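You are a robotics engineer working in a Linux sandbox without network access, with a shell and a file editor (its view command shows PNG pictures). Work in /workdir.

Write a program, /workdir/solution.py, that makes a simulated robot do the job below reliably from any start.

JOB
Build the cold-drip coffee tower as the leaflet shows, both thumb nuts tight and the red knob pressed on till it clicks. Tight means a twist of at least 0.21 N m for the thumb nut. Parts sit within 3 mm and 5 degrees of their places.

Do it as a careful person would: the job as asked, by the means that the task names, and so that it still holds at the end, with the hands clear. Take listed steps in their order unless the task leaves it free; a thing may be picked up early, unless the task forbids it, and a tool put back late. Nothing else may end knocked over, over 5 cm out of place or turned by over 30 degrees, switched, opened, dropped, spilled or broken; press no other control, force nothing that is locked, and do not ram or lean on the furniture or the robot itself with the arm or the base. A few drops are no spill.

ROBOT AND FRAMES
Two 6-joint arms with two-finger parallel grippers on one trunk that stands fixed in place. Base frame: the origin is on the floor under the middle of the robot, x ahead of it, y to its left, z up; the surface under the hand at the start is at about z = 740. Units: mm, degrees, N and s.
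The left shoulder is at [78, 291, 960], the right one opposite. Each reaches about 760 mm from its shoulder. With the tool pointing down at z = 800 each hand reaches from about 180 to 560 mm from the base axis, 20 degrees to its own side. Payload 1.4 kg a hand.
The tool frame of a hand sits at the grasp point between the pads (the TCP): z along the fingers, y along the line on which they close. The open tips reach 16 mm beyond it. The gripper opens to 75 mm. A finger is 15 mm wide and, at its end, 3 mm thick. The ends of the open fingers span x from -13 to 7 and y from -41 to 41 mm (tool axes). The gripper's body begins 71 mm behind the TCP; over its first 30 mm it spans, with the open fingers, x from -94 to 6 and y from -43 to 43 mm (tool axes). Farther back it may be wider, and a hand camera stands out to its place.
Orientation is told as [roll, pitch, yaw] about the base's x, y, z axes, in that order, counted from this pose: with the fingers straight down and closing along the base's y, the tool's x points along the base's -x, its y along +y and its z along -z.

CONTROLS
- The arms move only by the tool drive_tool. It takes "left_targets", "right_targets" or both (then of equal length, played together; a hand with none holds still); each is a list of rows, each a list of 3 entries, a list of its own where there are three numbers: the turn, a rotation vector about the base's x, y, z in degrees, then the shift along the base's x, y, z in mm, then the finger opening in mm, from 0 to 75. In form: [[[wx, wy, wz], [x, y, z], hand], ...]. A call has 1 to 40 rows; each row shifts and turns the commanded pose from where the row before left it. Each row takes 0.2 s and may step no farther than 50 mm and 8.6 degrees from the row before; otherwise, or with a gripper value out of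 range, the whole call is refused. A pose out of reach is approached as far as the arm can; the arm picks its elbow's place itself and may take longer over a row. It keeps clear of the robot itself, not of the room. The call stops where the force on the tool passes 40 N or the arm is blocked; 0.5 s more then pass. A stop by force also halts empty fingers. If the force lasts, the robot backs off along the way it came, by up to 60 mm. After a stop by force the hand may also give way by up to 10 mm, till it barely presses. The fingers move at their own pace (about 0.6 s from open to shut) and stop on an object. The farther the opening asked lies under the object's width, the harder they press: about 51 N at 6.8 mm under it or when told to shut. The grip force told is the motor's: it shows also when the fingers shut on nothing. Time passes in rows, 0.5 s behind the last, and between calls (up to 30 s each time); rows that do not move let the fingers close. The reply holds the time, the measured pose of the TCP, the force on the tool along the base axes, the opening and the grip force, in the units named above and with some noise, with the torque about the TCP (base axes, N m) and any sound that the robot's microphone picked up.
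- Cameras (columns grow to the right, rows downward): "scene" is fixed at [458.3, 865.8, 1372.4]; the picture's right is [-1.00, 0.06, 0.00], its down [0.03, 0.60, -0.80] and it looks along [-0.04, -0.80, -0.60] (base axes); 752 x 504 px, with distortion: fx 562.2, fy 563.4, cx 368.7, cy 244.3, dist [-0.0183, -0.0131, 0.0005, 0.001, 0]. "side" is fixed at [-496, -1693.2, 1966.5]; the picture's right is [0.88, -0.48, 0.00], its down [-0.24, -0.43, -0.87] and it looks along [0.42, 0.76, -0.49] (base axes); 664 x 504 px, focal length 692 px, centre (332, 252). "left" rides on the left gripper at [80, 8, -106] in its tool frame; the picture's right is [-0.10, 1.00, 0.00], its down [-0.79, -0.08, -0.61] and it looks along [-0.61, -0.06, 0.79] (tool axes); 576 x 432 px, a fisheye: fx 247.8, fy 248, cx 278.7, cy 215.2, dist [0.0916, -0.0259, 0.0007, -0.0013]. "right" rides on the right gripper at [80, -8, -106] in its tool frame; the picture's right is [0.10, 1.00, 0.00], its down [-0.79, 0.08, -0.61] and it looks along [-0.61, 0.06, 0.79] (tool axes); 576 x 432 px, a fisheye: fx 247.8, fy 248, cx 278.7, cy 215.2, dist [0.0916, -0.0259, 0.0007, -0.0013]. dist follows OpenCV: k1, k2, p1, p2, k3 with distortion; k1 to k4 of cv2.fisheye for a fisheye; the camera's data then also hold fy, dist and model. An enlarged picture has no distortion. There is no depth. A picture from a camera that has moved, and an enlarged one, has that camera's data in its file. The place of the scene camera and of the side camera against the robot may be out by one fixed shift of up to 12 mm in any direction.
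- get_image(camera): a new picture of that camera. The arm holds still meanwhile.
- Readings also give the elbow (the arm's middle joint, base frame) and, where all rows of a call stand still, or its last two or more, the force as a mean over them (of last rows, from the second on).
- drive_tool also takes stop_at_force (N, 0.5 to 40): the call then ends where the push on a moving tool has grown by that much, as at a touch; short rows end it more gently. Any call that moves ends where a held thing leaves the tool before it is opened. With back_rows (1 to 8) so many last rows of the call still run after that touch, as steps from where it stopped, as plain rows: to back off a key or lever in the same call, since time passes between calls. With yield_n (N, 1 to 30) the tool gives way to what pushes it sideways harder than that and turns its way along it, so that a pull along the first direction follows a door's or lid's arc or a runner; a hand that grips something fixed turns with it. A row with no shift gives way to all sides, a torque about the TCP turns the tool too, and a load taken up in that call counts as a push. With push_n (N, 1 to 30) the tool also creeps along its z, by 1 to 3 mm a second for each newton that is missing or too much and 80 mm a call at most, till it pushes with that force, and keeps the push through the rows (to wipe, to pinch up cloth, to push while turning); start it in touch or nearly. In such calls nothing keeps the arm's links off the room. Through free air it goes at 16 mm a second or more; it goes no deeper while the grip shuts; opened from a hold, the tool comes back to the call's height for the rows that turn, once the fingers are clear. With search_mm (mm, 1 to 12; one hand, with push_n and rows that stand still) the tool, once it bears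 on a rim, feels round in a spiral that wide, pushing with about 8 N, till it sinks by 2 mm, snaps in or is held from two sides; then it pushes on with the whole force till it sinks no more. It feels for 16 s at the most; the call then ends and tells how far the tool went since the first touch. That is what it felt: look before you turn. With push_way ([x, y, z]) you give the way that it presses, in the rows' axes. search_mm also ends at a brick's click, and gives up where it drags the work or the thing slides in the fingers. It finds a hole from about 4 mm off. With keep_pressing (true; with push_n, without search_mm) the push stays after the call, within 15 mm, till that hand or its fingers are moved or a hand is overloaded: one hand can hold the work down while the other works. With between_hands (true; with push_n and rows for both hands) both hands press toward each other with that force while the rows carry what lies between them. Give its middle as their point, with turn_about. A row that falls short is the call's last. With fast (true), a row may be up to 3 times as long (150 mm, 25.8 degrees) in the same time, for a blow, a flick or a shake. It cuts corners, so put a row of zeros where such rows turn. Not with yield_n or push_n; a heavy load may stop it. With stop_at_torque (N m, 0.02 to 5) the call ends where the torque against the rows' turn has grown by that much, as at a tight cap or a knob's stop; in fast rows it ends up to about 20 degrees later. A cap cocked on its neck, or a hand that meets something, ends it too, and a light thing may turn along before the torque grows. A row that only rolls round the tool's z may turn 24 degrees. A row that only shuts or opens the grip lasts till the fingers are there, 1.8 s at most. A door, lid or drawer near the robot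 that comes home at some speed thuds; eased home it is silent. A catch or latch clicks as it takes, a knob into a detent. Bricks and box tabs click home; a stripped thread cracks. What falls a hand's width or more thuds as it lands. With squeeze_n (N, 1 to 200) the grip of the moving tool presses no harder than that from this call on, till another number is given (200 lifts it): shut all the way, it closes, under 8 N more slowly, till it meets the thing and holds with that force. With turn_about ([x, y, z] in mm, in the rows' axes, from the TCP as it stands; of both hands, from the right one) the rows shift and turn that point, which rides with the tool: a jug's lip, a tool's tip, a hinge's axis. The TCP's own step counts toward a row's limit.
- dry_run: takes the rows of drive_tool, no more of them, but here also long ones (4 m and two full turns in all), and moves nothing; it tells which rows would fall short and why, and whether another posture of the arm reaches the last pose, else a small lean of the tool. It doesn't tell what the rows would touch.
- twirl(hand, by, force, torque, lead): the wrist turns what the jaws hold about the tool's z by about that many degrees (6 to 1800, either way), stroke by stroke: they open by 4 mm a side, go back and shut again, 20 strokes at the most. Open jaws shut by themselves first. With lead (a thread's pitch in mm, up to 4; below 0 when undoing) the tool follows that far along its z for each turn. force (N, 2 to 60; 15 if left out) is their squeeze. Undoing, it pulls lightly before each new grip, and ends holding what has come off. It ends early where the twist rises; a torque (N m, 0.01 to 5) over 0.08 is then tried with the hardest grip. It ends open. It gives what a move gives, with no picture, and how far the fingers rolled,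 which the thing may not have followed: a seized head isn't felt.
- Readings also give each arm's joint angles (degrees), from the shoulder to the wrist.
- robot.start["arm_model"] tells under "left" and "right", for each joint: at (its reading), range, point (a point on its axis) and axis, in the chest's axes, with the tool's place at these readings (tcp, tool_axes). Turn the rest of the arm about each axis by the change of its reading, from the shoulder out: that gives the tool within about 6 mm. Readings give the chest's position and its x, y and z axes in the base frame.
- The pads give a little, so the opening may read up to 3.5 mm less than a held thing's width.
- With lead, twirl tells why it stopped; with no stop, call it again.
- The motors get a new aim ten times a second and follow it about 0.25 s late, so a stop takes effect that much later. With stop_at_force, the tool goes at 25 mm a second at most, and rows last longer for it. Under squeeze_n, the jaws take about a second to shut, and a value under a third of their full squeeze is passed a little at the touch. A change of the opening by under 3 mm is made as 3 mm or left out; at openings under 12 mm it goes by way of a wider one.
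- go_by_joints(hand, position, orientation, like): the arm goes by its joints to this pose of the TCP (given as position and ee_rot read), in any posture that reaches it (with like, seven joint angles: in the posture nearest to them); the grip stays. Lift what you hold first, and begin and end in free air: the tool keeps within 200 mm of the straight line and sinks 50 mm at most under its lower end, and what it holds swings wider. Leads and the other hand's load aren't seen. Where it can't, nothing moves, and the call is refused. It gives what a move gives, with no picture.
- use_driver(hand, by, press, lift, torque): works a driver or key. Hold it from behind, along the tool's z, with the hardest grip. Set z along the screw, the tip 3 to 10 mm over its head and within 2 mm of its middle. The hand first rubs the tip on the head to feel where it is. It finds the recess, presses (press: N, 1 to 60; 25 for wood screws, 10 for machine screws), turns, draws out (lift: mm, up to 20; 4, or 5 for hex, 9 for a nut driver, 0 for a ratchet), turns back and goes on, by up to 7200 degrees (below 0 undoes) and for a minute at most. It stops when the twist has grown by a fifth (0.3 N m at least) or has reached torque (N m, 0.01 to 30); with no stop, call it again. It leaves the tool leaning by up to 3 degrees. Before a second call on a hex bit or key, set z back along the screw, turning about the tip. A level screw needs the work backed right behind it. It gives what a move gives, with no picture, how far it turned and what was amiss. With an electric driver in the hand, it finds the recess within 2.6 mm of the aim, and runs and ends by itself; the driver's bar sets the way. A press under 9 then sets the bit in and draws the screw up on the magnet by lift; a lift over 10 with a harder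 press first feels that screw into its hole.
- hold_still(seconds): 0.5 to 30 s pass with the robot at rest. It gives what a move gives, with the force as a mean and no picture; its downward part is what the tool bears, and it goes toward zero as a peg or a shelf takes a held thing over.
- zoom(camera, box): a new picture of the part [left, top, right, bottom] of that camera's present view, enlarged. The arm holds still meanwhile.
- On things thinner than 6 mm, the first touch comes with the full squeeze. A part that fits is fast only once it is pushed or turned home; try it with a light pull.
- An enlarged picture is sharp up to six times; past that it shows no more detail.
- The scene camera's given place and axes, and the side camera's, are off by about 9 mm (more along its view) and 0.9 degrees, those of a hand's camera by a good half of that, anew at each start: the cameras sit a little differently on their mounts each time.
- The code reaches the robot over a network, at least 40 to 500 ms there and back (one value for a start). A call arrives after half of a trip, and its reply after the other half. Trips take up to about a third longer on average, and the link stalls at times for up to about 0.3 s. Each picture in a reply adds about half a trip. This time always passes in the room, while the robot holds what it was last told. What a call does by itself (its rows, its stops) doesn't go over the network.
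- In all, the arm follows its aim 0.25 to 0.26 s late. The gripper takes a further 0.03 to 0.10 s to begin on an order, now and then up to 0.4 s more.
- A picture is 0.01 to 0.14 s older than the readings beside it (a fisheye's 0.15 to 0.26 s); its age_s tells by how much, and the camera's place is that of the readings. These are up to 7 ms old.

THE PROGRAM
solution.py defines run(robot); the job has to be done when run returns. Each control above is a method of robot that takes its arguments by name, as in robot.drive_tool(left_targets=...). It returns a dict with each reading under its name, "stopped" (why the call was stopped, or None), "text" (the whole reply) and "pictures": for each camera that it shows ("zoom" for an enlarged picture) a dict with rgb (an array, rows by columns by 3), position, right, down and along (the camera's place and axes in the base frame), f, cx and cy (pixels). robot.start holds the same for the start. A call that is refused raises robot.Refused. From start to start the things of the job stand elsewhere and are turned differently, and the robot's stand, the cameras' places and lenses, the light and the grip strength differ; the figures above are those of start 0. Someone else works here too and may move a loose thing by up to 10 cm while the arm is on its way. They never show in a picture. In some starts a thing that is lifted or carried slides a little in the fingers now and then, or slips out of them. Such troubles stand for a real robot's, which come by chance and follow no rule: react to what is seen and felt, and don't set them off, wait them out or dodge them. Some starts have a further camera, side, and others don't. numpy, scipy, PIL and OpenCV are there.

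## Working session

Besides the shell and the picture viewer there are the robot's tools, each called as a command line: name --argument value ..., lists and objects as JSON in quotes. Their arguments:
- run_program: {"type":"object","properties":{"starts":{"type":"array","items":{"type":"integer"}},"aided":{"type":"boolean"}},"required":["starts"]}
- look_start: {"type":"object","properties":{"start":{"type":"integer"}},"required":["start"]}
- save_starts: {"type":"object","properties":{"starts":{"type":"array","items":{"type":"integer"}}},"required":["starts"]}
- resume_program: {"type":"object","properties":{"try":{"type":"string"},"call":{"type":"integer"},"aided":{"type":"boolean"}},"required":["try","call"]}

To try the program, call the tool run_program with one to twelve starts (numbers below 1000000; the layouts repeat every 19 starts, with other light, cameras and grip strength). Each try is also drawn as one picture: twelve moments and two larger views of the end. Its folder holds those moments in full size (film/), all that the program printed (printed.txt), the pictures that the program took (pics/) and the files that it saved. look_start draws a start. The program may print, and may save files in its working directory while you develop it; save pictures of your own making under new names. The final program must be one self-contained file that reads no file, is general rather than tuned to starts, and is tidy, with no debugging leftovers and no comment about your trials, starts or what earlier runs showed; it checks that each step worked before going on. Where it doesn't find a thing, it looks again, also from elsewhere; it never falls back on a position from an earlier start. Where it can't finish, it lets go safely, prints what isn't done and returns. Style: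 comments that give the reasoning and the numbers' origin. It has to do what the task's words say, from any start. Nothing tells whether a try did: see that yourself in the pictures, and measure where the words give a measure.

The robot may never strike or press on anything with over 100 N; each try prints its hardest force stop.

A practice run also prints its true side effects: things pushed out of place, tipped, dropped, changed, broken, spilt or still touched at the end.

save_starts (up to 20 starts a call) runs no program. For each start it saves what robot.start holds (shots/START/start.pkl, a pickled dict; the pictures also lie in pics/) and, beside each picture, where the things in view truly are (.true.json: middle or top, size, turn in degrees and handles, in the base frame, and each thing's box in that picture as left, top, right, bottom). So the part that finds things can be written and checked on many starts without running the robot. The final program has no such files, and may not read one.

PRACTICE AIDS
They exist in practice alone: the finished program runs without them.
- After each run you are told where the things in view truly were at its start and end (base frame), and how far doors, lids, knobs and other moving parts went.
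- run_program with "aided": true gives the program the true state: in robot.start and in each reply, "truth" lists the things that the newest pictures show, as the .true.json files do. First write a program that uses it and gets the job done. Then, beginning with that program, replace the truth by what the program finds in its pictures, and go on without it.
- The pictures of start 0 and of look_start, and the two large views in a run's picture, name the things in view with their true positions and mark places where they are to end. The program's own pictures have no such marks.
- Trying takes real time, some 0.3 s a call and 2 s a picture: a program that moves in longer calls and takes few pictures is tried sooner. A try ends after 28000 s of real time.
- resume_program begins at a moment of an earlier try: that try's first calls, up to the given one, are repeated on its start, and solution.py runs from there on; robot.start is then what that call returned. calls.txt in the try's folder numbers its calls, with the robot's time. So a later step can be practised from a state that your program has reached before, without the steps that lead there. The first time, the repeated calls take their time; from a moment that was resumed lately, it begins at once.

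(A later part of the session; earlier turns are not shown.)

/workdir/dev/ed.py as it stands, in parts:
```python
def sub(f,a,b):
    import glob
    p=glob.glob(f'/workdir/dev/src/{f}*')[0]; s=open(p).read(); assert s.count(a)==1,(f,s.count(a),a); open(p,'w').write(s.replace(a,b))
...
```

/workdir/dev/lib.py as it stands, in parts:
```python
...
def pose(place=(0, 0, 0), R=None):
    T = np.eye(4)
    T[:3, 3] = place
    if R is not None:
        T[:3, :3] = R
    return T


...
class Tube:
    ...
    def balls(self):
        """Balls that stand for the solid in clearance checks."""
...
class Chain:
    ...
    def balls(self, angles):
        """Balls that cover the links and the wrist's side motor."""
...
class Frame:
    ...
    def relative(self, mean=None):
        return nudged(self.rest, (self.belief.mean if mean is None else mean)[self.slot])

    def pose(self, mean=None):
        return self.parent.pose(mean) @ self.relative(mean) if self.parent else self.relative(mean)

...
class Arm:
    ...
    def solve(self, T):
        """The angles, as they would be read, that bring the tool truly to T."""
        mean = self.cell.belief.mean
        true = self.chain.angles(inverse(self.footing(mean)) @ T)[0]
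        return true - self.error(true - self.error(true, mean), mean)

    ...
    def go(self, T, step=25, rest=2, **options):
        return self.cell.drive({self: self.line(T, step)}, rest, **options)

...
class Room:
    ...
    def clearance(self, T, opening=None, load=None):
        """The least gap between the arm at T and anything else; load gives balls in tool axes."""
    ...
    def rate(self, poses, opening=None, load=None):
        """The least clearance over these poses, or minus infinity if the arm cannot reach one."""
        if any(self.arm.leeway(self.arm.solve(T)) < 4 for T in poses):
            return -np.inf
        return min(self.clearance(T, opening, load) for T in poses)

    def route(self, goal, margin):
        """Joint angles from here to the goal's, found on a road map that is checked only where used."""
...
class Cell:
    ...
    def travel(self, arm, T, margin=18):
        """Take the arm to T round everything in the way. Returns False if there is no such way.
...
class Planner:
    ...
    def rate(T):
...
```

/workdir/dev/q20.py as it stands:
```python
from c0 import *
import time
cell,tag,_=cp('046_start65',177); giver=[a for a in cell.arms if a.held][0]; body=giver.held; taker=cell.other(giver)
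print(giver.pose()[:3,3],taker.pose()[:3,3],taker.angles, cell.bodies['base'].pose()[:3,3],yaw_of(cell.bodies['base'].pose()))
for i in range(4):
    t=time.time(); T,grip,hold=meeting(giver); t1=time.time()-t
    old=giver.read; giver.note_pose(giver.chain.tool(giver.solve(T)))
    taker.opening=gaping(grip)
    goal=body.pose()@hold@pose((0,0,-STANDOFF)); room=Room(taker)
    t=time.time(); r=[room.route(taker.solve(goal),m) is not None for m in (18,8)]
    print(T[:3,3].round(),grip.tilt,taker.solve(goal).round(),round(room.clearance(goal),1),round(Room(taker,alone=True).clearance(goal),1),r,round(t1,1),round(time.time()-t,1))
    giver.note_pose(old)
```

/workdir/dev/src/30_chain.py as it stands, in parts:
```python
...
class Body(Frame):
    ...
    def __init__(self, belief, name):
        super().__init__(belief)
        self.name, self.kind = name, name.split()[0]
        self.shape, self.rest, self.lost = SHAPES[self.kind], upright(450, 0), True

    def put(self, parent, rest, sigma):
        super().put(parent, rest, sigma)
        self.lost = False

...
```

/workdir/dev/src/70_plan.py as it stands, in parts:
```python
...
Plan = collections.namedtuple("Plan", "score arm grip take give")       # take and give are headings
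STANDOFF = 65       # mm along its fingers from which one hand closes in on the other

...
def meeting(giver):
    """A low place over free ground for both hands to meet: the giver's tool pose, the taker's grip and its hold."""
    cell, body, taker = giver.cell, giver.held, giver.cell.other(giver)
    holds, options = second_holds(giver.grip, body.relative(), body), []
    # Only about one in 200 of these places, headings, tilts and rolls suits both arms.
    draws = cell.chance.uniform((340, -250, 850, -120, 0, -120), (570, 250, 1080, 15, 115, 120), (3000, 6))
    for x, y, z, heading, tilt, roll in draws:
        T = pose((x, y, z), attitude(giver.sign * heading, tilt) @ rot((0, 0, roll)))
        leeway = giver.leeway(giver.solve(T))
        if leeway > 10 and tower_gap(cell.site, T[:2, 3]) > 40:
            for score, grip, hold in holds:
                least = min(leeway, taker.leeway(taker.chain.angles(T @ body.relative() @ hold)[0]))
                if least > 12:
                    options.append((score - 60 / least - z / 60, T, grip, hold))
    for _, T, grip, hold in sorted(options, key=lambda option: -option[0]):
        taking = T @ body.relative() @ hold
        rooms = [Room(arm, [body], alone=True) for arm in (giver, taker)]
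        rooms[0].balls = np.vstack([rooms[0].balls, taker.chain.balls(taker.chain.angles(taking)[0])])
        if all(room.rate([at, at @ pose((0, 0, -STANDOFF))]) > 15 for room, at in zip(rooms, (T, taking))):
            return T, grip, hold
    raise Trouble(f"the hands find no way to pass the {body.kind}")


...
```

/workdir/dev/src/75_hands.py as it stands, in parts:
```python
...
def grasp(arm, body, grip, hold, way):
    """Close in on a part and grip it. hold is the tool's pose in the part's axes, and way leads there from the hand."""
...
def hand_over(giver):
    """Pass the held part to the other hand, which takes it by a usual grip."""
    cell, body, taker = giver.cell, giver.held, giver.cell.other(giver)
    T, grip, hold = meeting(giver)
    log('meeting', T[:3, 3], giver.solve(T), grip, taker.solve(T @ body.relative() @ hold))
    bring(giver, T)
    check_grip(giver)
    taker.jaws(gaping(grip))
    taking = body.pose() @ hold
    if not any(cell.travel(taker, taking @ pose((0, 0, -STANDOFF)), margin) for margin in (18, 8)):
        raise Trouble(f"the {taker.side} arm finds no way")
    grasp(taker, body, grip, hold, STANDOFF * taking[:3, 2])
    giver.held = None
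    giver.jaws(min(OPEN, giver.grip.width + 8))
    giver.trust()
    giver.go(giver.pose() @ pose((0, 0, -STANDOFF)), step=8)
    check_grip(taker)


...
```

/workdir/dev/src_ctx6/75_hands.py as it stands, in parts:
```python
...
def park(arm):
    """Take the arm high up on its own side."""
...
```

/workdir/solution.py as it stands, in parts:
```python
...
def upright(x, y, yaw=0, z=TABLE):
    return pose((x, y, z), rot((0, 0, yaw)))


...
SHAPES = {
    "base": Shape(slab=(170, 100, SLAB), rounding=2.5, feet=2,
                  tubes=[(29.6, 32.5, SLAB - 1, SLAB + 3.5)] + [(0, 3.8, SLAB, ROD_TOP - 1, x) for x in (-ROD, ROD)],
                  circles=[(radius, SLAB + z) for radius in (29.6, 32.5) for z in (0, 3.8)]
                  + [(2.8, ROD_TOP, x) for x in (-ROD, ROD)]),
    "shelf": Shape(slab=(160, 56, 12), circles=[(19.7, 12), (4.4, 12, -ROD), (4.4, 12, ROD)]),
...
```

```bash
cd /workdir/dev; cat > /tmp/e.py <<'E'
from ed import *
sub('70_plan.py','''        if all(room.rate([at, at @ pose((0, 0, -STANDOFF))]) > 15 for room, at in zip(rooms, (T, taking))):
            return T, grip, hold
''','''        if all(room.rate([at, at @ STANDOFF]) > 15 for room, at in zip(rooms, (T, taking))):
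            room, waiting = rooms[1], taking @ STANDOFF
            room.balls = np.vstack([room.balls, giver.balls(T), body.balls(T @ body.relative())])
            if room.clearance(waiting) > 6 and room.route(taker.solve(waiting), 18):
                return T, grip, hold
''')
sub('70_plan.py','''STANDOFF = 65       # mm along its fingers from which one hand closes in on the other''','''STANDOFF = pose((0, 0, -65))        # from so far back along its fingers one hand closes in on the other''')
sub('75_hands.py','''    T, grip, hold = meeting(giver)
''','''    park(taker)
    T, grip, hold = meeting(giver)
''')
sub('75_hands.py','''    if not any(cell.travel(taker, taking @ pose((0, 0, -STANDOFF)), margin) for margin in (18, 8)):''','''    if not any(cell.travel(taker, taking @ STANDOFF, margin) for margin in (18, 8)):''')
sub('75_hands.py','''    grasp(taker, body, grip, hold, STANDOFF * taking[:3, 2])''','''    grasp(taker, body, grip, hold, (taking - taking @ STANDOFF)[:3, 3])''')
sub('75_hands.py','''giver.go(giver.pose() @ pose((0, 0, -STANDOFF)), step=8)''','''giver.go(giver.pose() @ STANDOFF, step=8)''')
E
PYTHONPATH=. python3 /tmp/e.py; python3 build.py; sed -i 's/@pose((0,0,-STANDOFF))/@STANDOFF/' q20.py; timeout 500 python3 q20.py; W=170 ./lg.sh 046_start60 "." | awk -F'[][ ]' '$2>=58 && $2<=75' | head -40
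```

```text
[458.14 132.38 861.69] [ 291.06 -402.47 1044.46] [-24.09 -22.01  95.82  72.5    1.87   0.26] [ 298.06 -102.66  740.  ] -2.673459981181442
[380.  51. 875.] 68 [ 69.   7. 125.  -5.  25. -86.] 17.1 17.1 [True, True] 7.5 0.5
[372.  28. 858.] 68 [ 65.  15.  93.  48.  16. -85.] 21.1 38.6 [True, True] 4.6 0.3
[480. 155. 863.] 68 [ 68.  46.  69.  23.  40. -92.] 21.1 38.6 [True, True] 2.0 0.2
[354. 163. 915.] 68 [ 81.  36.  68.  47.  42. -81.] 10.2 25.7 [True, True] 11.0 1.5
[60 r126] examine nut 2 [318.88 -9.73 740. ] 0 [((0.53), (185), (1.0), (1.1)), ((0.58), (176), (1.0), (2.9))]
[60 r126] examine nut 2 [321.88 -3.73 754. ] 180 [((0.87), (236), (1.0), (0.5)), ((0.86), (251), (1.0), (0.9))]
[60 r126] examine nut 2 [320.98 -5.98 754. ] 90 [((0.39), (175), (1.0), (1.4)), ((0.31), (206), (1.0), (2.2))]
[60 r127] examine nut 2 [323.38 -0.73 754. ] 180 [((0.87), (236), (1.0), (0.5)), ((0.85), (243), (1.0), (0.4))]
[60 r127] examine nut 2 [318.88 -0.73 740. ] 0 [((0.66), (187), (1.0), (1.9)), ((0.61), (171), (1.0), (1.7))]
[60 r127] examine nut 2 [323.38 0.52 754. ] 90 [((0.27), (203), (1.0), (3.2)), ((0.3), (167), (0.9), (1.6))]
[60 r127] v 38 R nut 2 ok q0.87 s0.5 n236 d[-0.4 0.6 0.8] [0.5 0.2 0. ]
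[60 r127] v 39 R nut 2 ok q0.84 s0.8 n249 d[-1.2 2. -0. ] [-0.3 -0. 0.3]
[60 r127] found nut 2 [322.58 -2.69 746.52] 180 truth [([283.0, 19.0, 747.0], -13.0, 0)] base [([457.0, -13.0, 852.0], -141.0, 0)]
[60 r130] pick up nut 2 left 20, tip=1 -45 0 0
[64 r139] v 40 L nut 2 ok q0.90 s1.8 n247 d[-5.2 4.4 -0.9] [-0.3 -0.1 -0.1]
[67 r141] v 41 L nut 2 ok q0.96 s1.7 n240 d[-1. 1.7 0.1] [-0.1 0.2 -0. ]
[68 r142] take miss [-0.23 0.54 -7.59]
[69 r142] take miss [0.02 -0.99 -0.61]
[70 r144] closed 27.0 [-0.47 -0.69 0.81 0.33 -0.61 -0.07]
[71 r145] STOPPED drive_tool stopped in row 5 (left hand): the held thing left the tool; the commanded pose is now the measured one
[71 r145] SLIP nut 2 [328.71 2.52 790.2 ] 0.0 truth [([283.0, 19.0, 747.0], -13.0, 0)] base [([457.0, -13.0, 852.0], -141.0, 0)]
[71 r145] TROUBLE nut 2 the nut slipped out of the fingers truth [([283.0, 19.0, 747.0], -13.0, 0)] base [([457.0, -13.0, 852.0], -141.0, 0)]
[71 r145] CP nut 2
[73 r149] sighting nut 2 [327.71 1.52 740. ] 0 0.46
```

```bash
cd /workdir/dev; W=170 ./lg.sh 046_start63 "." | awk -F'[][ ]' '$2>=219 && $2<=252' | grep -v examine | head -40; cat lg.sh
```

```text
[221 r598] v 73 L long 1 ok q0.98 s2.8 n144 d[-0.8 1.4 -0.9] [1.3 0.7 -10.6]
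[221 r598] v 74 L long 1 ok q0.97 s1.6 n180 d[1.6 -0.4 0. ] [-0.5 -1.3 -0.8]
[221 r598] found long 1 [449.11 342.26 749.31] 89 truth [([417.0, -111.0, 790.0], -129.0, 0), ([434.0, 351.0, 748.0], 156.0, 90)] base [([361.0, -28.0, 852.0], 6.0, 0)]
[221 r600] pick up long 1 left 20, tip=(2.00), pad=(1.5, 0, 12), width=18, offset=(0, 0), turn=0) 64.77 0 -0.25
[224 r604] v 75 L long 1 ok q0.96 s1.0 n263 d[0.8 0.5 1.6] [-0.3 -0.1 0.2]
[227 r607] v 76 L long 1 ok q0.94 s0.4 n271 d[0.3 0.2 0. ] [0. 0.1 0.1]
[228 r607] take miss [-1.29 0.71 -8.07]
[229 r608] take miss [2.17 0.64 0.22]
[230 r608] take miss [1.83 0.57 0.29]
[232 r610] closed 16.0 [-0.73 -1.42 0.45 1.39 -0.73 -1.16]
[233 r615] meeting [373.09 -162.69 865.17] [-54.58 48.52 52.52 50.77 -10.03 -30.22] 68, tip=73 [-1.46 38.18 79.44 60.92 -52.75 -2.56]
[235 r623] v 77 L long 1 ok q0.88 s1.3 n154 d[0.4 -0.1 -0.4] [-0.4 -0. 0. ]
[239 r629] v 78 R long 1 ok q0.91 s1.8 n128 d[-1.4 -0.4 -4.8] [-0.7 1.4 -0.4]
[242 r634] v 79 R long 1 ok q0.92 s0.5 n117 d[-0.2 0.3 -0.1] [-0.2 0.2 -0.1]
[243 r635] take miss [1.28 6.05 -5.79]
[244 r636] take miss [-0.76 0.35 -0.21]
[245 r637] closed 17.1 [0.74 0.03 0.43 0.26 -0.82 0.24]
[248 r641] v 80 R long 1 ok q0.95 s1.9 n111 d[-0.1 1.3 -2.7] [2.4 -0.3 -0. ]
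[250 r649] STOPPED drive_tool stopped in row 17 (right hand): the held thing left the tool; the commanded pose is now the measured one
[250 r649] SLIP long 1 [374.93 -157.55 824.15] 0.0 truth [([417.0, -111.0, 790.0], -129.0, 0), ([290.0, -157.0, 749.0], 66.0, 90)] base [([361.0, -28.0, 852.0], 6.0, 0)]
[250 r649] TROUBLE long 1 the long slipped out of the fingers truth [([417.0, -111.0, 790.0], -129.0, 0), ([290.0, -157.0, 749.0], 66.0, 90)] base [([361.0, -28.0, 852.0]
[250 r649] CP long 1
[252 r652] sighting long 1 [331.63 -189.94 749. ] 90 0.39
#!/bin/bash
# lg.sh RUN [grep-pattern]
cat $(ls -d /workdir/runs/*$1 | tail -1)/log.txt | sed -E 's/np\.(float|int)64//g; s/Grip\(tilt=//; s/, pad=[^)]*\), width=[0-9]+, offset=\(0, 0\), turn=None\)//; s/ +/ /g; s/\[ /[/g; s/([0-9]\.[0-9]{2})[0-9]+/\1/g; s/ t[0-9]+ r([0-9]+)\]/ r\1]/' | grep -E "${2:-.}" | cut -c1-${W:-170}
```

```bash
cd /workdir/dev; grep -n '\.kind}' src/*.py | wc -l; sed -i -E 's/\{([a-z_.]+(\[name\])?)\.kind\}/{\1}/g' src/*.py; grep -n '\.kind}' src/*.py; cat > /tmp/e.py <<'E'
from ed import *
sub('30_chain.py','''        self.shape, self.rest, self.lost = SHAPES[self.kind], upright(450, 0), True
''','''        self.shape, self.rest, self.lost = SHAPES[self.kind], upright(450, 0), True

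    def __str__(self):
        return self.kind + " spacer" * (self.kind in ("long", "short"))
''')
E
PYTHONPATH=. python3 /tmp/e.py; python3 build.py; grep -n 'Trouble(f\|give_up(f' src/*.py | cut -c1-150 | head -40; cd ..; cp dev/sol_drop2.py solution.py
```

```text
19
src/60_room.py:134:            raise Trouble(f"{control} was refused: {refusal}") from refusal
src/60_room.py:157:                raise Trouble(f"the {body} slipped out of the fingers")
src/60_room.py:180:            raise Trouble(f"the {arm.side} arm was stopped on its way: {reply['stopped']}")
src/70_plan.py:200:    raise Trouble(f"the hands find no way to pass the {body}")
src/72_looking.py:23:            raise Trouble(f"the {arm.side} arm finds no way")
src/72_looking.py:233:    raise Trouble(f"the {body} is not to be found")
src/75_hands.py:26:        give_up(f"the {body} is not where it was")
src/75_hands.py:28:        raise Trouble(f"the {body} has been moved")
src/75_hands.py:32:        give_up(f"the fingers did not get round the {body}")
src/75_hands.py:45:        give_up(f"the fingers did not close well on the {body}")
src/75_hands.py:65:        raise Trouble(f"the {arm.held} is not as it should be in the fingers")
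src/75_hands.py:96:        raise Trouble(f"the {body} does not stand where it was put")
src/75_hands.py:107:    raise Trouble(f"there is no room to put the {body} down")
src/75_hands.py:121:        raise Trouble(f"the {taker.side} arm finds no way")
src/75_hands.py:172:        raise Trouble(f"the {body} is out of reach")
src/80_tower.py:70:            raise Trouble(f"the {self.body} is not as it should be in the fingers")
src/80_tower.py:100:                raise Trouble(f"the {self.body} has slid in the fingers")
src/80_tower.py:115:        raise Trouble(f"the {self.body} does not go in")
src/80_tower.py:135:                    raise Trouble(f"the {self.body} sticks on its way down")
src/80_tower.py:236:                raise Trouble(f"the {self.body} does not sit in its place")
src/80_tower.py:405:                raise Trouble(f"the {arm.side} arm cannot take the {arm.held} to its place")
src/80_tower.py:415:    raise Trouble(f"no arm can take the {cell.bodies[name]} to its place")
src/80_tower.py:456:                    raise Trouble(f"the {body} cannot be stood up")
```

run_program --starts '[68,69,70,71,72,73,74,75,204,205,206,207]' --aided true

```text
start 68: the program ran to its end; ended at 950 s after 402 calls; force stops 0; side effects: none; picture: runs/047_start68/film.png
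truly, at the start (base frame, mm): dripper base middle [446.0, 27.0, 852.0], turned 154.0 degrees; long spacer middle [595.0, 324.0, 800.0], turned -78.0 degrees; short spacer middle [615.0, 226.0, 785.0], turned -78.0 degrees; walnut shelf middle [475.0, 241.0, 746.0], turned 108.0 degrees; long spacer middle [605.0, 275.0, 800.0], turned -78.0 degrees; short spacer middle [625.0, 177.0, 785.0], turned -78.0 degrees; walnut shelf middle [274.0, 198.0, 746.0], turned -103.0 degrees; coffee carafe middle [644.0, 31.0, 777.0], turned 110.0 degrees; filter cup middle [549.0, -247.0, 773.0], turned -85.0 degrees; mesh filter middle [268.0, -16.0, 754.0], turned 29.0 degrees; shower disc middle [516.0, -139.0, 748.0], turned -93.0 degrees; seat collar middle [327.0, -305.0, 748.0], turned -101.0 degrees; water reservoir middle [514.0, -332.0, 779.0], turned 157.0 degrees; valve rod middle [635.0, 128.0, 799.0], turned -78.0 degrees; reservoir lid middle [437.0, -232.0, 748.0], turned -101.0 degrees; thumb nut middle [249.0, 345.0, 747.0], turned -43.0 degrees
truly, at the end (base frame, mm): dripper base middle [446.0, 27.0, 852.0], turned 154.0 degrees; long spacer middle [595.0, 324.0, 800.0], turned -78.0 degrees; short spacer middle [615.0, 226.0, 785.0], turned -78.0 degrees; walnut shelf middle [525.0, 274.0, 746.0], turned 115.0 degrees; long spacer middle [605.0, 275.0, 800.0], turned -78.0 degrees; short spacer middle [421.0, -127.0, 775.0], turned 139.0 degrees; walnut shelf middle [310.0, 316.0, 746.0], turned 179.0 degrees; coffee carafe middle [644.0, 31.0, 777.0], turned 110.0 degrees; filter cup middle [388.0, 195.0, 773.0], turned -171.0 degrees; mesh filter middle [265.0, -17.0, 754.0], turned 29.0 degrees; shower disc middle [516.0, -139.0, 748.0], turned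 -93.0 degrees; seat collar middle [327.0, -305.0, 748.0], turned -101.0 degrees; water reservoir middle [508.0, 396.0, 779.0], turned -106.0 degrees; valve rod middle [635.0, 128.0, 799.0], turned -78.0 degrees; reservoir lid middle [437.0, -232.0, 748.0], turned -101.0 degrees; thumb nut middle [489.0, 113.0, 747.0], turned -54.0 degrees

start 69: the program ran to its end; ended at 1014 s after 361 calls; force stops 0; side effects: none; picture: runs/047_start69/film.png
truly, at the start (base frame, mm): dripper base middle [580.0, -5.0, 852.0], turned -175.0 degrees; long spacer middle [542.0, 353.0, 800.0], turned -84.0 degrees; short spacer middle [552.0, 253.0, 785.0], turned -84.0 degrees; walnut shelf middle [447.0, 229.0, 746.0], turned -90.0 degrees; long spacer middle [547.0, 303.0, 800.0], turned -84.0 degrees; short spacer middle [558.0, 204.0, 785.0], turned -84.0 degrees; walnut shelf middle [344.0, 163.0, 746.0], turned 83.0 degrees; coffee carafe middle [507.0, -116.0, 777.0], turned 13.0 degrees; filter cup middle [388.0, -146.0, 773.0], turned 153.0 degrees; mesh filter middle [331.0, -441.0, 754.0], turned -19.0 degrees; shower disc middle [312.0, -48.0, 748.0], turned -161.0 degrees; seat collar middle [422.0, -246.0, 748.0], turned 74.0 degrees; water reservoir middle [314.0, -259.0, 779.0], turned -163.0 degrees; valve rod middle [563.0, 154.0, 799.0], turned -84.0 degrees; reservoir lid middle [401.0, 19.0, 748.0], turned -67.0 degrees; thumb nut middle [310.0, 327.0, 747.0], turned -176.0 degrees
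truly, at the end (base frame, mm): dripper base middle [580.0, -5.0, 852.0], turned -175.0 degrees; long spacer middle [542.0, 353.0, 800.0], turned -84.0 degrees; short spacer middle [553.0, 253.0, 785.0], turned -89.0 degrees; walnut shelf middle [447.0, 229.0, 746.0], turned -90.0 degrees; long spacer middle [547.0, 303.0, 800.0], turned -84.0 degrees; short spacer middle [558.0, 204.0, 785.0], turned -84.0 degrees; walnut shelf middle [344.0, 163.0, 746.0], turned 83.0 degrees; coffee carafe middle [504.0, -123.0, 777.0], turned 11.0 degrees; filter cup middle [388.0, -146.0, 773.0], turned 153.0 degrees; mesh filter middle [331.0, -441.0, 754.0], turned -19.0 degrees; shower disc middle [538.0, -79.0, 759.0], turned -161.0 degrees; seat collar middle [445.0, 120.0, 748.0], turned 164.0 degrees; water reservoir middle [314.0, -259.0, 779.0], turned -163.0 degrees; valve rod middle [563.0, 154.0, 799.0], turned -84.0 degrees; reservoir lid middle [346.0, 39.0, 748.0], turned -136.0 degrees; thumb nut middle [605.0, 241.0, 754.0], turned -180.0 degrees

start 70: the program ran to its end; ended at 447 s after 190 calls; force stops 0; side effects: none; picture: runs/047_start70/film.png
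truly, at the start (base frame, mm): dripper base middle [527.0, 103.0, 852.0], turned 21.0 degrees; long spacer middle [495.0, 426.0, 800.0], turned -83.0 degrees; short spacer middle [508.0, 327.0, 785.0], turned -83.0 degrees; walnut shelf middle [695.0, 197.0, 746.0], turned -84.0 degrees; long spacer middle [501.0, 377.0, 800.0], turned -83.0 degrees; short spacer middle [514.0, 277.0, 785.0], turned -83.0 degrees; walnut shelf middle [297.0, 287.0, 746.0], turned -100.0 degrees; coffee carafe middle [291.0, 48.0, 777.0], turned -54.0 degrees; filter cup middle [511.0, -83.0, 773.0], turned 129.0 degrees; mesh filter middle [395.0, -39.0, 754.0], turned -158.0 degrees; shower disc middle [370.0, -126.0, 748.0], turned 113.0 degrees; seat collar middle [443.0, -247.0, 748.0], turned 1.0 degrees; water reservoir middle [333.0, -377.0, 779.0], turned -178.0 degrees; valve rod middle [520.0, 228.0, 799.0], turned -83.0 degrees; reservoir lid middle [329.0, 139.0, 748.0], turned -159.0 degrees; thumb nut middle [377.0, 397.0, 747.0], turned 85.0 degrees
truly, at the end (base frame, mm): dripper base middle [527.0, 103.0, 852.0], turned 21.0 degrees; long spacer middle [495.0, 426.0, 800.0], turned -83.0 degrees; short spacer middle [440.0, -158.0, 775.0], turned -51.0 degrees; walnut shelf middle [695.0, 197.0, 746.0], turned -84.0 degrees; long spacer middle [501.0, 377.0, 800.0], turned -83.0 degrees; short spacer middle [514.0, 277.0, 785.0], turned -83.0 degrees; walnut shelf middle [297.0, 287.0, 746.0], turned -100.0 degrees; coffee carafe middle [370.0, 55.0, 777.0], turned 16.0 degrees; filter cup middle [511.0, -83.0, 773.0], turned 129.0 degrees; mesh filter middle [395.0, -39.0, 754.0], turned -158.0 degrees; shower disc middle [370.0, -126.0, 748.0], turned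 113.0 degrees; seat collar middle [443.0, -247.0, 748.0], turned 1.0 degrees; water reservoir middle [333.0, -377.0, 779.0], turned -178.0 degrees; valve rod middle [520.0, 228.0, 799.0], turned -83.0 degrees; reservoir lid middle [349.0, 260.0, 748.0], turned 139.0 degrees; thumb nut middle [377.0, 397.0, 747.0], turned 85.0 degrees

start 71: the program ran to its end; ended at 883 s after 367 calls; force stops 0; side effects: none; picture: runs/047_start71/film.png
truly, at the start (base frame, mm): dripper base middle [290.0, 71.0, 852.0], turned -172.0 degrees; long spacer middle [570.0, 347.0, 800.0], turned -107.0 degrees; short spacer middle [541.0, 251.0, 785.0], turned -107.0 degrees; walnut shelf middle [391.0, 236.0, 746.0], turned -85.0 degrees; long spacer middle [556.0, 299.0, 800.0], turned -107.0 degrees; short spacer middle [526.0, 203.0, 785.0], turned -107.0 degrees; walnut shelf middle [287.0, 290.0, 746.0], turned 95.0 degrees; coffee carafe middle [390.0, -118.0, 777.0], turned 20.0 degrees; filter cup middle [452.0, 51.0, 773.0], turned -86.0 degrees; mesh filter middle [530.0, 68.0, 754.0], turned -5.0 degrees; shower disc middle [217.0, -229.0, 748.0], turned 105.0 degrees; seat collar middle [399.0, -206.0, 748.0], turned -23.0 degrees; water reservoir middle [459.0, -376.0, 779.0], turned -27.0 degrees; valve rod middle [511.0, 155.0, 799.0], turned -107.0 degrees; reservoir lid middle [252.0, -64.0, 748.0], turned 53.0 degrees; thumb nut middle [437.0, 361.0, 747.0], turned 4.0 degrees
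truly, at the end (base frame, mm): dripper base middle [290.0, 71.0, 852.0], turned -172.0 degrees; long spacer middle [571.0, 346.0, 800.0], turned -107.0 degrees; short spacer middle [541.0, 251.0, 785.0], turned -107.0 degrees; walnut shelf middle [392.0, 236.0, 746.0], turned -85.0 degrees; long spacer middle [462.0, -165.0, 790.0], turned -149.0 degrees; short spacer middle [405.0, -124.0, 775.0], turned 85.0 degrees; walnut shelf middle [473.0, 154.0, 778.0], turned 95.0 degrees; coffee carafe middle [439.0, 75.0, 777.0], turned 109.0 degrees; filter cup middle [464.0, -84.0, 773.0], turned -105.0 degrees; mesh filter middle [530.0, 68.0, 754.0], turned -5.0 degrees; shower disc middle [327.0, -283.0, 748.0], turned 101.0 degrees; seat collar middle [399.0, -206.0, 748.0], turned -23.0 degrees; water reservoir middle [459.0, -376.0, 779.0], turned -27.0 degrees; valve rod middle [511.0, 155.0, 799.0], turned -107.0 degrees; reservoir lid middle [326.0, -63.0, 748.0], turned 97.0 degrees; thumb nut middle [437.0, 361.0, 747.0], turned 4.0 degrees

start 72: the program ran to its end; ended at 630 s after 291 calls; force stops 0; side effects: none; picture: runs/047_start72/film.png
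truly, at the start (base frame, mm): dripper base middle [365.0, 100.0, 852.0], turned -98.0 degrees; long spacer middle [492.0, 425.0, 800.0], turned -90.0 degrees; short spacer middle [492.0, 325.0, 785.0], turned -90.0 degrees; walnut shelf middle [327.0, 282.0, 746.0], turned 148.0 degrees; long spacer middle [492.0, 375.0, 800.0], turned -90.0 degrees; short spacer middle [492.0, 275.0, 785.0], turned -90.0 degrees; walnut shelf middle [647.0, 215.0, 746.0], turned -69.0 degrees; coffee carafe middle [211.0, -25.0, 777.0], turned 166.0 degrees; filter cup middle [306.0, -63.0, 773.0], turned 146.0 degrees; mesh filter middle [496.0, 133.0, 754.0], turned 102.0 degrees; shower disc middle [367.0, -160.0, 748.0], turned 0.0 degrees; seat collar middle [418.0, -257.0, 748.0], turned -78.0 degrees; water reservoir middle [441.0, -72.0, 779.0], turned -15.0 degrees; valve rod middle [492.0, 225.0, 799.0], turned -90.0 degrees; reservoir lid middle [285.0, -310.0, 748.0], turned 64.0 degrees; thumb nut middle [232.0, 57.0, 747.0], turned 166.0 degrees
truly, at the end (base frame, mm): dripper base middle [365.0, 100.0, 852.0], turned -98.0 degrees; long spacer middle [492.0, 425.0, 800.0], turned -90.0 degrees; short spacer middle [517.0, 34.0, 748.0], turned 23.0 degrees; walnut shelf middle [327.0, 282.0, 746.0], turned 148.0 degrees; long spacer middle [492.0, 375.0, 800.0], turned -90.0 degrees; short spacer middle [440.0, -138.0, 775.0], turned 173.0 degrees; walnut shelf middle [647.0, 215.0, 746.0], turned -69.0 degrees; coffee carafe middle [572.0, 80.0, 777.0], turned 87.0 degrees; filter cup middle [306.0, -63.0, 773.0], turned 146.0 degrees; mesh filter middle [496.0, 133.0, 754.0], turned 102.0 degrees; shower disc middle [367.0, -160.0, 748.0], turned 0.0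 degrees; seat collar middle [418.0, -257.0, 748.0], turned -78.0 degrees; water reservoir middle [441.0, -72.0, 779.0], turned -15.0 degrees; valve rod middle [492.0, 225.0, 799.0], turned -90.0 degrees; reservoir lid middle [285.0, -310.0, 748.0], turned 64.0 degrees; thumb nut middle [486.0, 35.0, 747.0], turned 8.0 degrees

start 73: the program ran to its end; ended at 598 s after 269 calls; force stops 0; side effects: none; picture: runs/047_start73/film.png
truly, at the start (base frame, mm): dripper base middle [431.0, 72.0, 852.0], turned -96.0 degrees; long spacer middle [517.0, 417.0, 800.0], turned -66.0 degrees; short spacer middle [558.0, 326.0, 785.0], turned -66.0 degrees; walnut shelf middle [597.0, 123.0, 746.0], turned 17.0 degrees; long spacer middle [538.0, 371.0, 800.0], turned -66.0 degrees; short spacer middle [579.0, 280.0, 785.0], turned -66.0 degrees; walnut shelf middle [272.0, 126.0, 746.0], turned 103.0 degrees; coffee carafe middle [393.0, -346.0, 777.0], turned 177.0 degrees; filter cup middle [499.0, -260.0, 773.0], turned 133.0 degrees; mesh filter middle [431.0, -60.0, 754.0], turned -84.0 degrees; shower disc middle [507.0, -142.0, 748.0], turned 176.0 degrees; seat collar middle [405.0, -162.0, 748.0], turned -138.0 degrees; water reservoir middle [485.0, -383.0, 779.0], turned -142.0 degrees; valve rod middle [599.0, 235.0, 799.0], turned -66.0 degrees; reservoir lid middle [275.0, -46.0, 748.0], turned 64.0 degrees; thumb nut middle [323.0, 298.0, 747.0], turned -28.0 degrees
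truly, at the end (base frame, mm): dripper base middle [431.0, 72.0, 852.0], turned -96.0 degrees; long spacer middle [517.0, 417.0, 800.0], turned -66.0 degrees; short spacer middle [558.0, 326.0, 785.0], turned -66.0 degrees; walnut shelf middle [384.0, 323.0, 746.0], turned 59.0 degrees; long spacer middle [538.0, 371.0, 800.0], turned -66.0 degrees; short spacer middle [579.0, 280.0, 785.0], turned -66.0 degrees; walnut shelf middle [272.0, 126.0, 746.0], turned 103.0 degrees; coffee carafe middle [393.0, -346.0, 777.0], turned 177.0 degrees; filter cup middle [499.0, -260.0, 773.0], turned 133.0 degrees; mesh filter middle [431.0, -60.0, 754.0], turned -84.0 degrees; shower disc middle [507.0, -142.0, 748.0], turned 176.0 degrees; seat collar middle [405.0, -162.0, 748.0], turned -138.0 degrees; water reservoir middle [361.0, -59.0, 779.0], turned 59.0 degrees; valve rod middle [599.0, 235.0, 799.0], turned -66.0 degrees; reservoir lid middle [343.0, -237.0, 748.0], turned 67.0 degrees; thumb nut middle [591.0, 169.0, 754.0], turned -74.0 degrees

start 74: the program ran to its end; ended at 768 s after 335 calls; force stops 0; side effects: none; picture: runs/047_start74/film.png
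truly, at the start (base frame, mm): dripper base middle [437.0, -130.0, 852.0], turned -90.0 degrees; long spacer middle [544.0, 189.0, 800.0], turned -72.0 degrees; short spacer middle [574.0, 94.0, 785.0], turned -72.0 degrees; walnut shelf middle [424.0, 92.0, 746.0], turned -93.0 degrees; long spacer middle [559.0, 141.0, 800.0], turned -72.0 degrees; short spacer middle [590.0, 46.0, 785.0], turned -72.0 degrees; walnut shelf middle [295.0, 130.0, 746.0], turned 112.0 degrees; coffee carafe middle [535.0, -364.0, 777.0], turned -19.0 degrees; filter cup middle [543.0, -183.0, 773.0], turned -26.0 degrees; mesh filter middle [629.0, -76.0, 754.0], turned 5.0 degrees; shower disc middle [453.0, -419.0, 748.0], turned -98.0 degrees; seat collar middle [435.0, -531.0, 748.0], turned 101.0 degrees; water reservoir middle [336.0, -253.0, 779.0], turned 1.0 degrees; valve rod middle [605.0, -1.0, 799.0], turned -72.0 degrees; reservoir lid middle [332.0, -377.0, 748.0], turned 24.0 degrees; thumb nut middle [288.0, -98.0, 747.0], turned 127.0 degrees
truly, at the end (base frame, mm): dripper base middle [437.0, -130.0, 852.0], turned -90.0 degrees; long spacer middle [428.0, 211.0, 790.0], turned -141.0 degrees; short spacer middle [575.0, 94.0, 785.0], turned -72.0 degrees; walnut shelf middle [433.0, 100.0, 746.0], turned -83.0 degrees; long spacer middle [559.0, 141.0, 800.0], turned -72.0 degrees; short spacer middle [590.0, 46.0, 785.0], turned -72.0 degrees; walnut shelf middle [295.0, 130.0, 746.0], turned 111.0 degrees; coffee carafe middle [296.0, -127.0, 777.0], turned -108.0 degrees; filter cup middle [543.0, -183.0, 773.0], turned -26.0 degrees; mesh filter middle [629.0, -76.0, 754.0], turned 5.0 degrees; shower disc middle [453.0, -419.0, 748.0], turned -98.0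 degrees; seat collar middle [435.0, -531.0, 748.0], turned 101.0 degrees; water reservoir middle [422.0, -303.0, 779.0], turned 39.0 degrees; valve rod middle [605.0, -2.0, 799.0], turned -72.0 degrees; reservoir lid middle [332.0, -377.0, 748.0], turned 24.0 degrees; thumb nut middle [436.0, -23.0, 747.0], turned 104.0 degrees

start 75: the program ran to its end; ended at 652 s after 257 calls; force stops 0; side effects: none; picture: runs/047_start75/film.png
truly, at the start (base frame, mm): dripper base middle [398.0, -16.0, 852.0], turned -22.0 degrees; long spacer middle [480.0, 334.0, 800.0], turned -92.0 degrees; short spacer middle [476.0, 234.0, 785.0], turned -92.0 degrees; walnut shelf middle [561.0, 102.0, 746.0], turned 87.0 degrees; long spacer middle [478.0, 284.0, 800.0], turned -92.0 degrees; short spacer middle [474.0, 184.0, 785.0], turned -92.0 degrees; walnut shelf middle [291.0, 181.0, 746.0], turned -123.0 degrees; coffee carafe middle [411.0, -367.0, 777.0], turned -62.0 degrees; filter cup middle [576.0, -47.0, 773.0], turned 67.0 degrees; mesh filter middle [353.0, -177.0, 754.0], turned 70.0 degrees; shower disc middle [342.0, -268.0, 748.0], turned 31.0 degrees; seat collar middle [242.0, -264.0, 748.0], turned 161.0 degrees; water reservoir middle [356.0, -499.0, 779.0], turned -156.0 degrees; valve rod middle [472.0, 134.0, 799.0], turned -92.0 degrees; reservoir lid middle [246.0, -128.0, 748.0], turned -78.0 degrees; thumb nut middle [402.0, 199.0, 747.0], turned -121.0 degrees
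truly, at the end (base frame, mm): dripper base middle [398.0, -16.0, 852.0], turned -22.0 degrees; long spacer middle [480.0, 334.0, 800.0], turned -92.0 degrees; short spacer middle [422.0, -141.0, 775.0], turned -83.0 degrees; walnut shelf middle [401.0, 188.0, 746.0], turned 81.0 degrees; long spacer middle [479.0, 284.0, 800.0], turned -92.0 degrees; short spacer middle [422.0, -202.0, 775.0], turned -5.0 degrees; walnut shelf middle [291.0, 181.0, 746.0], turned -123.0 degrees; coffee carafe middle [586.0, 57.0, 777.0], turned -114.0 degrees; filter cup middle [576.0, -47.0, 773.0], turned 67.0 degrees; mesh filter middle [353.0, -177.0, 754.0], turned 70.0 degrees; shower disc middle [342.0, -268.0, 748.0], turned 31.0 degrees; seat collar middle [242.0, -264.0, 748.0], turned 161.0 degrees; water reservoir middle [356.0, -499.0, 779.0], turned -156.0 degrees; valve rod middle [473.0, 134.0, 799.0], turned -92.0 degrees; reservoir lid middle [246.0, -128.0, 748.0], turned -78.0 degrees; thumb nut middle [370.0, 281.0, 747.0], turned -143.0 degrees

start 204: the program ran to its end; ended at 691 s after 298 calls; force stops 0; side effects: none; picture: runs/047_start204/film.png
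truly, at the start (base frame, mm): dripper base middle [290.0, 71.0, 852.0], turned -172.0 degrees; long spacer middle [570.0, 347.0, 800.0], turned -107.0 degrees; short spacer middle [541.0, 251.0, 785.0], turned -107.0 degrees; walnut shelf middle [391.0, 236.0, 746.0], turned -85.0 degrees; long spacer middle [555.0, 299.0, 800.0], turned -107.0 degrees; short spacer middle [526.0, 203.0, 785.0], turned -107.0 degrees; walnut shelf middle [286.0, 290.0, 746.0], turned 95.0 degrees; coffee carafe middle [390.0, -118.0, 777.0], turned 20.0 degrees; filter cup middle [451.0, 51.0, 773.0], turned -86.0 degrees; mesh filter middle [530.0, 69.0, 754.0], turned -5.0 degrees; shower disc middle [217.0, -229.0, 748.0], turned 105.0 degrees; seat collar middle [399.0, -206.0, 748.0], turned -23.0 degrees; water reservoir middle [459.0, -376.0, 779.0], turned -27.0 degrees; valve rod middle [511.0, 156.0, 799.0], turned -107.0 degrees; reservoir lid middle [253.0, -64.0, 748.0], turned 53.0 degrees; thumb nut middle [437.0, 361.0, 747.0], turned 4.0 degrees
truly, at the end (base frame, mm): dripper base middle [290.0, 71.0, 852.0], turned -172.0 degrees; long spacer middle [570.0, 347.0, 800.0], turned -107.0 degrees; short spacer middle [541.0, 251.0, 785.0], turned -107.0 degrees; walnut shelf middle [391.0, 236.0, 746.0], turned -85.0 degrees; long spacer middle [555.0, 299.0, 800.0], turned -107.0 degrees; short spacer middle [526.0, 203.0, 785.0], turned -107.0 degrees; walnut shelf middle [286.0, 290.0, 746.0], turned 95.0 degrees; coffee carafe middle [390.0, -118.0, 777.0], turned 20.0 degrees; filter cup middle [451.0, 51.0, 773.0], turned -86.0 degrees; mesh filter middle [530.0, 69.0, 754.0], turned -5.0 degrees; shower disc middle [280.0, -65.0, 748.0], turned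 -93.0 degrees; seat collar middle [463.0, 376.0, 748.0], turned -131.0 degrees; water reservoir middle [423.0, -223.0, 779.0], turned 4.0 degrees; valve rod middle [511.0, 156.0, 799.0], turned -107.0 degrees; reservoir lid middle [460.0, -43.0, 748.0], turned 15.0 degrees; thumb nut middle [372.0, -52.0, 747.0], turned -1.0 degrees

start 205: the program ran to its end; ended at 229 s after 107 calls; force stops 0; side effects: none; picture: runs/047_start205/film.png
truly, at the start (base frame, mm): dripper base middle [365.0, 100.0, 852.0], turned -98.0 degrees; long spacer middle [492.0, 425.0, 800.0], turned -90.0 degrees; short spacer middle [492.0, 325.0, 785.0], turned -90.0 degrees; walnut shelf middle [327.0, 282.0, 746.0], turned 148.0 degrees; long spacer middle [492.0, 375.0, 800.0], turned -90.0 degrees; short spacer middle [492.0, 275.0, 785.0], turned -90.0 degrees; walnut shelf middle [647.0, 214.0, 746.0], turned -69.0 degrees; coffee carafe middle [211.0, -25.0, 777.0], turned 166.0 degrees; filter cup middle [306.0, -63.0, 773.0], turned 146.0 degrees; mesh filter middle [496.0, 133.0, 754.0], turned 102.0 degrees; shower disc middle [367.0, -161.0, 748.0], turned 0.0 degrees; seat collar middle [418.0, -258.0, 748.0], turned -78.0 degrees; water reservoir middle [440.0, -72.0, 779.0], turned -15.0 degrees; valve rod middle [492.0, 225.0, 799.0], turned -90.0 degrees; reservoir lid middle [284.0, -310.0, 748.0], turned 64.0 degrees; thumb nut middle [232.0, 57.0, 747.0], turned 166.0 degrees
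truly, at the end (base frame, mm): dripper base middle [365.0, 100.0, 852.0], turned -98.0 degrees; long spacer middle [492.0, 425.0, 800.0], turned -90.0 degrees; short spacer middle [492.0, 325.0, 785.0], turned -90.0 degrees; walnut shelf middle [327.0, 282.0, 746.0], turned 148.0 degrees; long spacer middle [492.0, 375.0, 800.0], turned -90.0 degrees; short spacer middle [492.0, 275.0, 785.0], turned -90.0 degrees; walnut shelf middle [647.0, 214.0, 746.0], turned -69.0 degrees; coffee carafe middle [211.0, -25.0, 777.0], turned 166.0 degrees; filter cup middle [306.0, -63.0, 773.0], turned 146.0 degrees; mesh filter middle [496.0, 133.0, 754.0], turned 102.0 degrees; shower disc middle [367.0, -161.0, 748.0], turned 0.0 degrees; seat collar middle [418.0, -258.0, 748.0], turned -78.0 degrees; water reservoir middle [440.0, -72.0, 779.0], turned -15.0 degrees; valve rod middle [492.0, 225.0, 799.0], turned -90.0 degrees; reservoir lid middle [284.0, -310.0, 748.0], turned 64.0 degrees; thumb nut middle [232.0, 57.0, 747.0], turned 166.0 degrees

start 206: the program ran to its end; ended at 177 s after 94 calls; force stops 0; side effects: cd dial is still touched; picture: runs/047_start206/film.png
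truly, at the start (base frame, mm): dripper base middle [431.0, 72.0, 852.0], turned -96.0 degrees; long spacer middle [517.0, 417.0, 800.0], turned -66.0 degrees; short spacer middle [558.0, 326.0, 785.0], turned -66.0 degrees; walnut shelf middle [597.0, 123.0, 746.0], turned 17.0 degrees; long spacer middle [537.0, 372.0, 800.0], turned -66.0 degrees; short spacer middle [578.0, 280.0, 785.0], turned -66.0 degrees; walnut shelf middle [272.0, 126.0, 746.0], turned 103.0 degrees; coffee carafe middle [393.0, -346.0, 777.0], turned 177.0 degrees; filter cup middle [499.0, -260.0, 773.0], turned 134.0 degrees; mesh filter middle [431.0, -60.0, 754.0], turned -84.0 degrees; shower disc middle [507.0, -142.0, 748.0], turned 176.0 degrees; seat collar middle [405.0, -161.0, 748.0], turned -138.0 degrees; water reservoir middle [485.0, -383.0, 779.0], turned -142.0 degrees; valve rod middle [599.0, 235.0, 799.0], turned -66.0 degrees; reservoir lid middle [275.0, -46.0, 748.0], turned 64.0 degrees; thumb nut middle [323.0, 298.0, 747.0], turned -28.0 degrees
truly, at the end (base frame, mm): dripper base middle [431.0, 72.0, 852.0], turned -96.0 degrees; long spacer middle [517.0, 417.0, 800.0], turned -66.0 degrees; short spacer middle [558.0, 326.0, 785.0], turned -66.0 degrees; walnut shelf middle [597.0, 123.0, 746.0], turned 17.0 degrees; long spacer middle [537.0, 372.0, 800.0], turned -66.0 degrees; short spacer middle [578.0, 280.0, 785.0], turned -66.0 degrees; walnut shelf middle [272.0, 126.0, 746.0], turned 103.0 degrees; coffee carafe middle [393.0, -346.0, 777.0], turned 177.0 degrees; filter cup middle [499.0, -260.0, 773.0], turned 134.0 degrees; mesh filter middle [431.0, -60.0, 754.0], turned -84.0 degrees; shower disc middle [507.0, -142.0, 748.0], turned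 176.0 degrees; seat collar middle [405.0, -161.0, 748.0], turned -138.0 degrees; water reservoir middle [485.0, -383.0, 779.0], turned -142.0 degrees; valve rod middle [599.0, 235.0, 799.0], turned -66.0 degrees; reservoir lid middle [275.0, -46.0, 748.0], turned 64.0 degrees; thumb nut middle [323.0, 298.0, 747.0], turned -28.0 degrees

start 207: the program ran to its end; ended at 604 s after 220 calls; force stops 2, the hardest at 43 N; side effects: cd base is still touched; picture: runs/047_start207/film.png
truly, at the start (base frame, mm): dripper base middle [437.0, -130.0, 852.0], turned -90.0 degrees; long spacer middle [544.0, 189.0, 800.0], turned -72.0 degrees; short spacer middle [574.0, 94.0, 785.0], turned -72.0 degrees; walnut shelf middle [424.0, 92.0, 746.0], turned -93.0 degrees; long spacer middle [559.0, 141.0, 800.0], turned -72.0 degrees; short spacer middle [590.0, 46.0, 785.0], turned -72.0 degrees; walnut shelf middle [295.0, 130.0, 746.0], turned 112.0 degrees; coffee carafe middle [535.0, -364.0, 777.0], turned -19.0 degrees; filter cup middle [543.0, -183.0, 773.0], turned -26.0 degrees; mesh filter middle [629.0, -76.0, 754.0], turned 5.0 degrees; shower disc middle [453.0, -419.0, 748.0], turned -98.0 degrees; seat collar middle [435.0, -531.0, 748.0], turned 101.0 degrees; water reservoir middle [336.0, -253.0, 779.0], turned 1.0 degrees; valve rod middle [605.0, -1.0, 799.0], turned -72.0 degrees; reservoir lid middle [332.0, -377.0, 748.0], turned 24.0 degrees; thumb nut middle [288.0, -98.0, 747.0], turned 127.0 degrees
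truly, at the end (base frame, mm): dripper base middle [440.0, -123.0, 857.0], turned -90.0 degrees; long spacer middle [544.0, 189.0, 800.0], turned -72.0 degrees; short spacer middle [574.0, 94.0, 785.0], turned -72.0 degrees; walnut shelf middle [424.0, 92.0, 746.0], turned -93.0 degrees; long spacer middle [559.0, 141.0, 800.0], turned -72.0 degrees; short spacer middle [590.0, 46.0, 785.0], turned -72.0 degrees; walnut shelf middle [295.0, 130.0, 746.0], turned 112.0 degrees; coffee carafe middle [298.0, -20.0, 777.0], turned -73.0 degrees; filter cup middle [543.0, -183.0, 773.0], turned -26.0 degrees; mesh filter middle [629.0, -76.0, 754.0], turned 5.0 degrees; shower disc middle [485.0, 99.0, 748.0], turned 45.0 degrees; seat collar middle [460.0, 258.0, 748.0], turned 155.0 degrees; water reservoir middle [336.0, -253.0, 779.0], turned 1.0 degrees; valve rod middle [605.0, -1.0, 799.0], turned -72.0 degrees; reservoir lid middle [332.0, -377.0, 748.0], turned 24.0 degrees; thumb nut middle [288.0, -98.0, 747.0], turned 127.0 degrees
```

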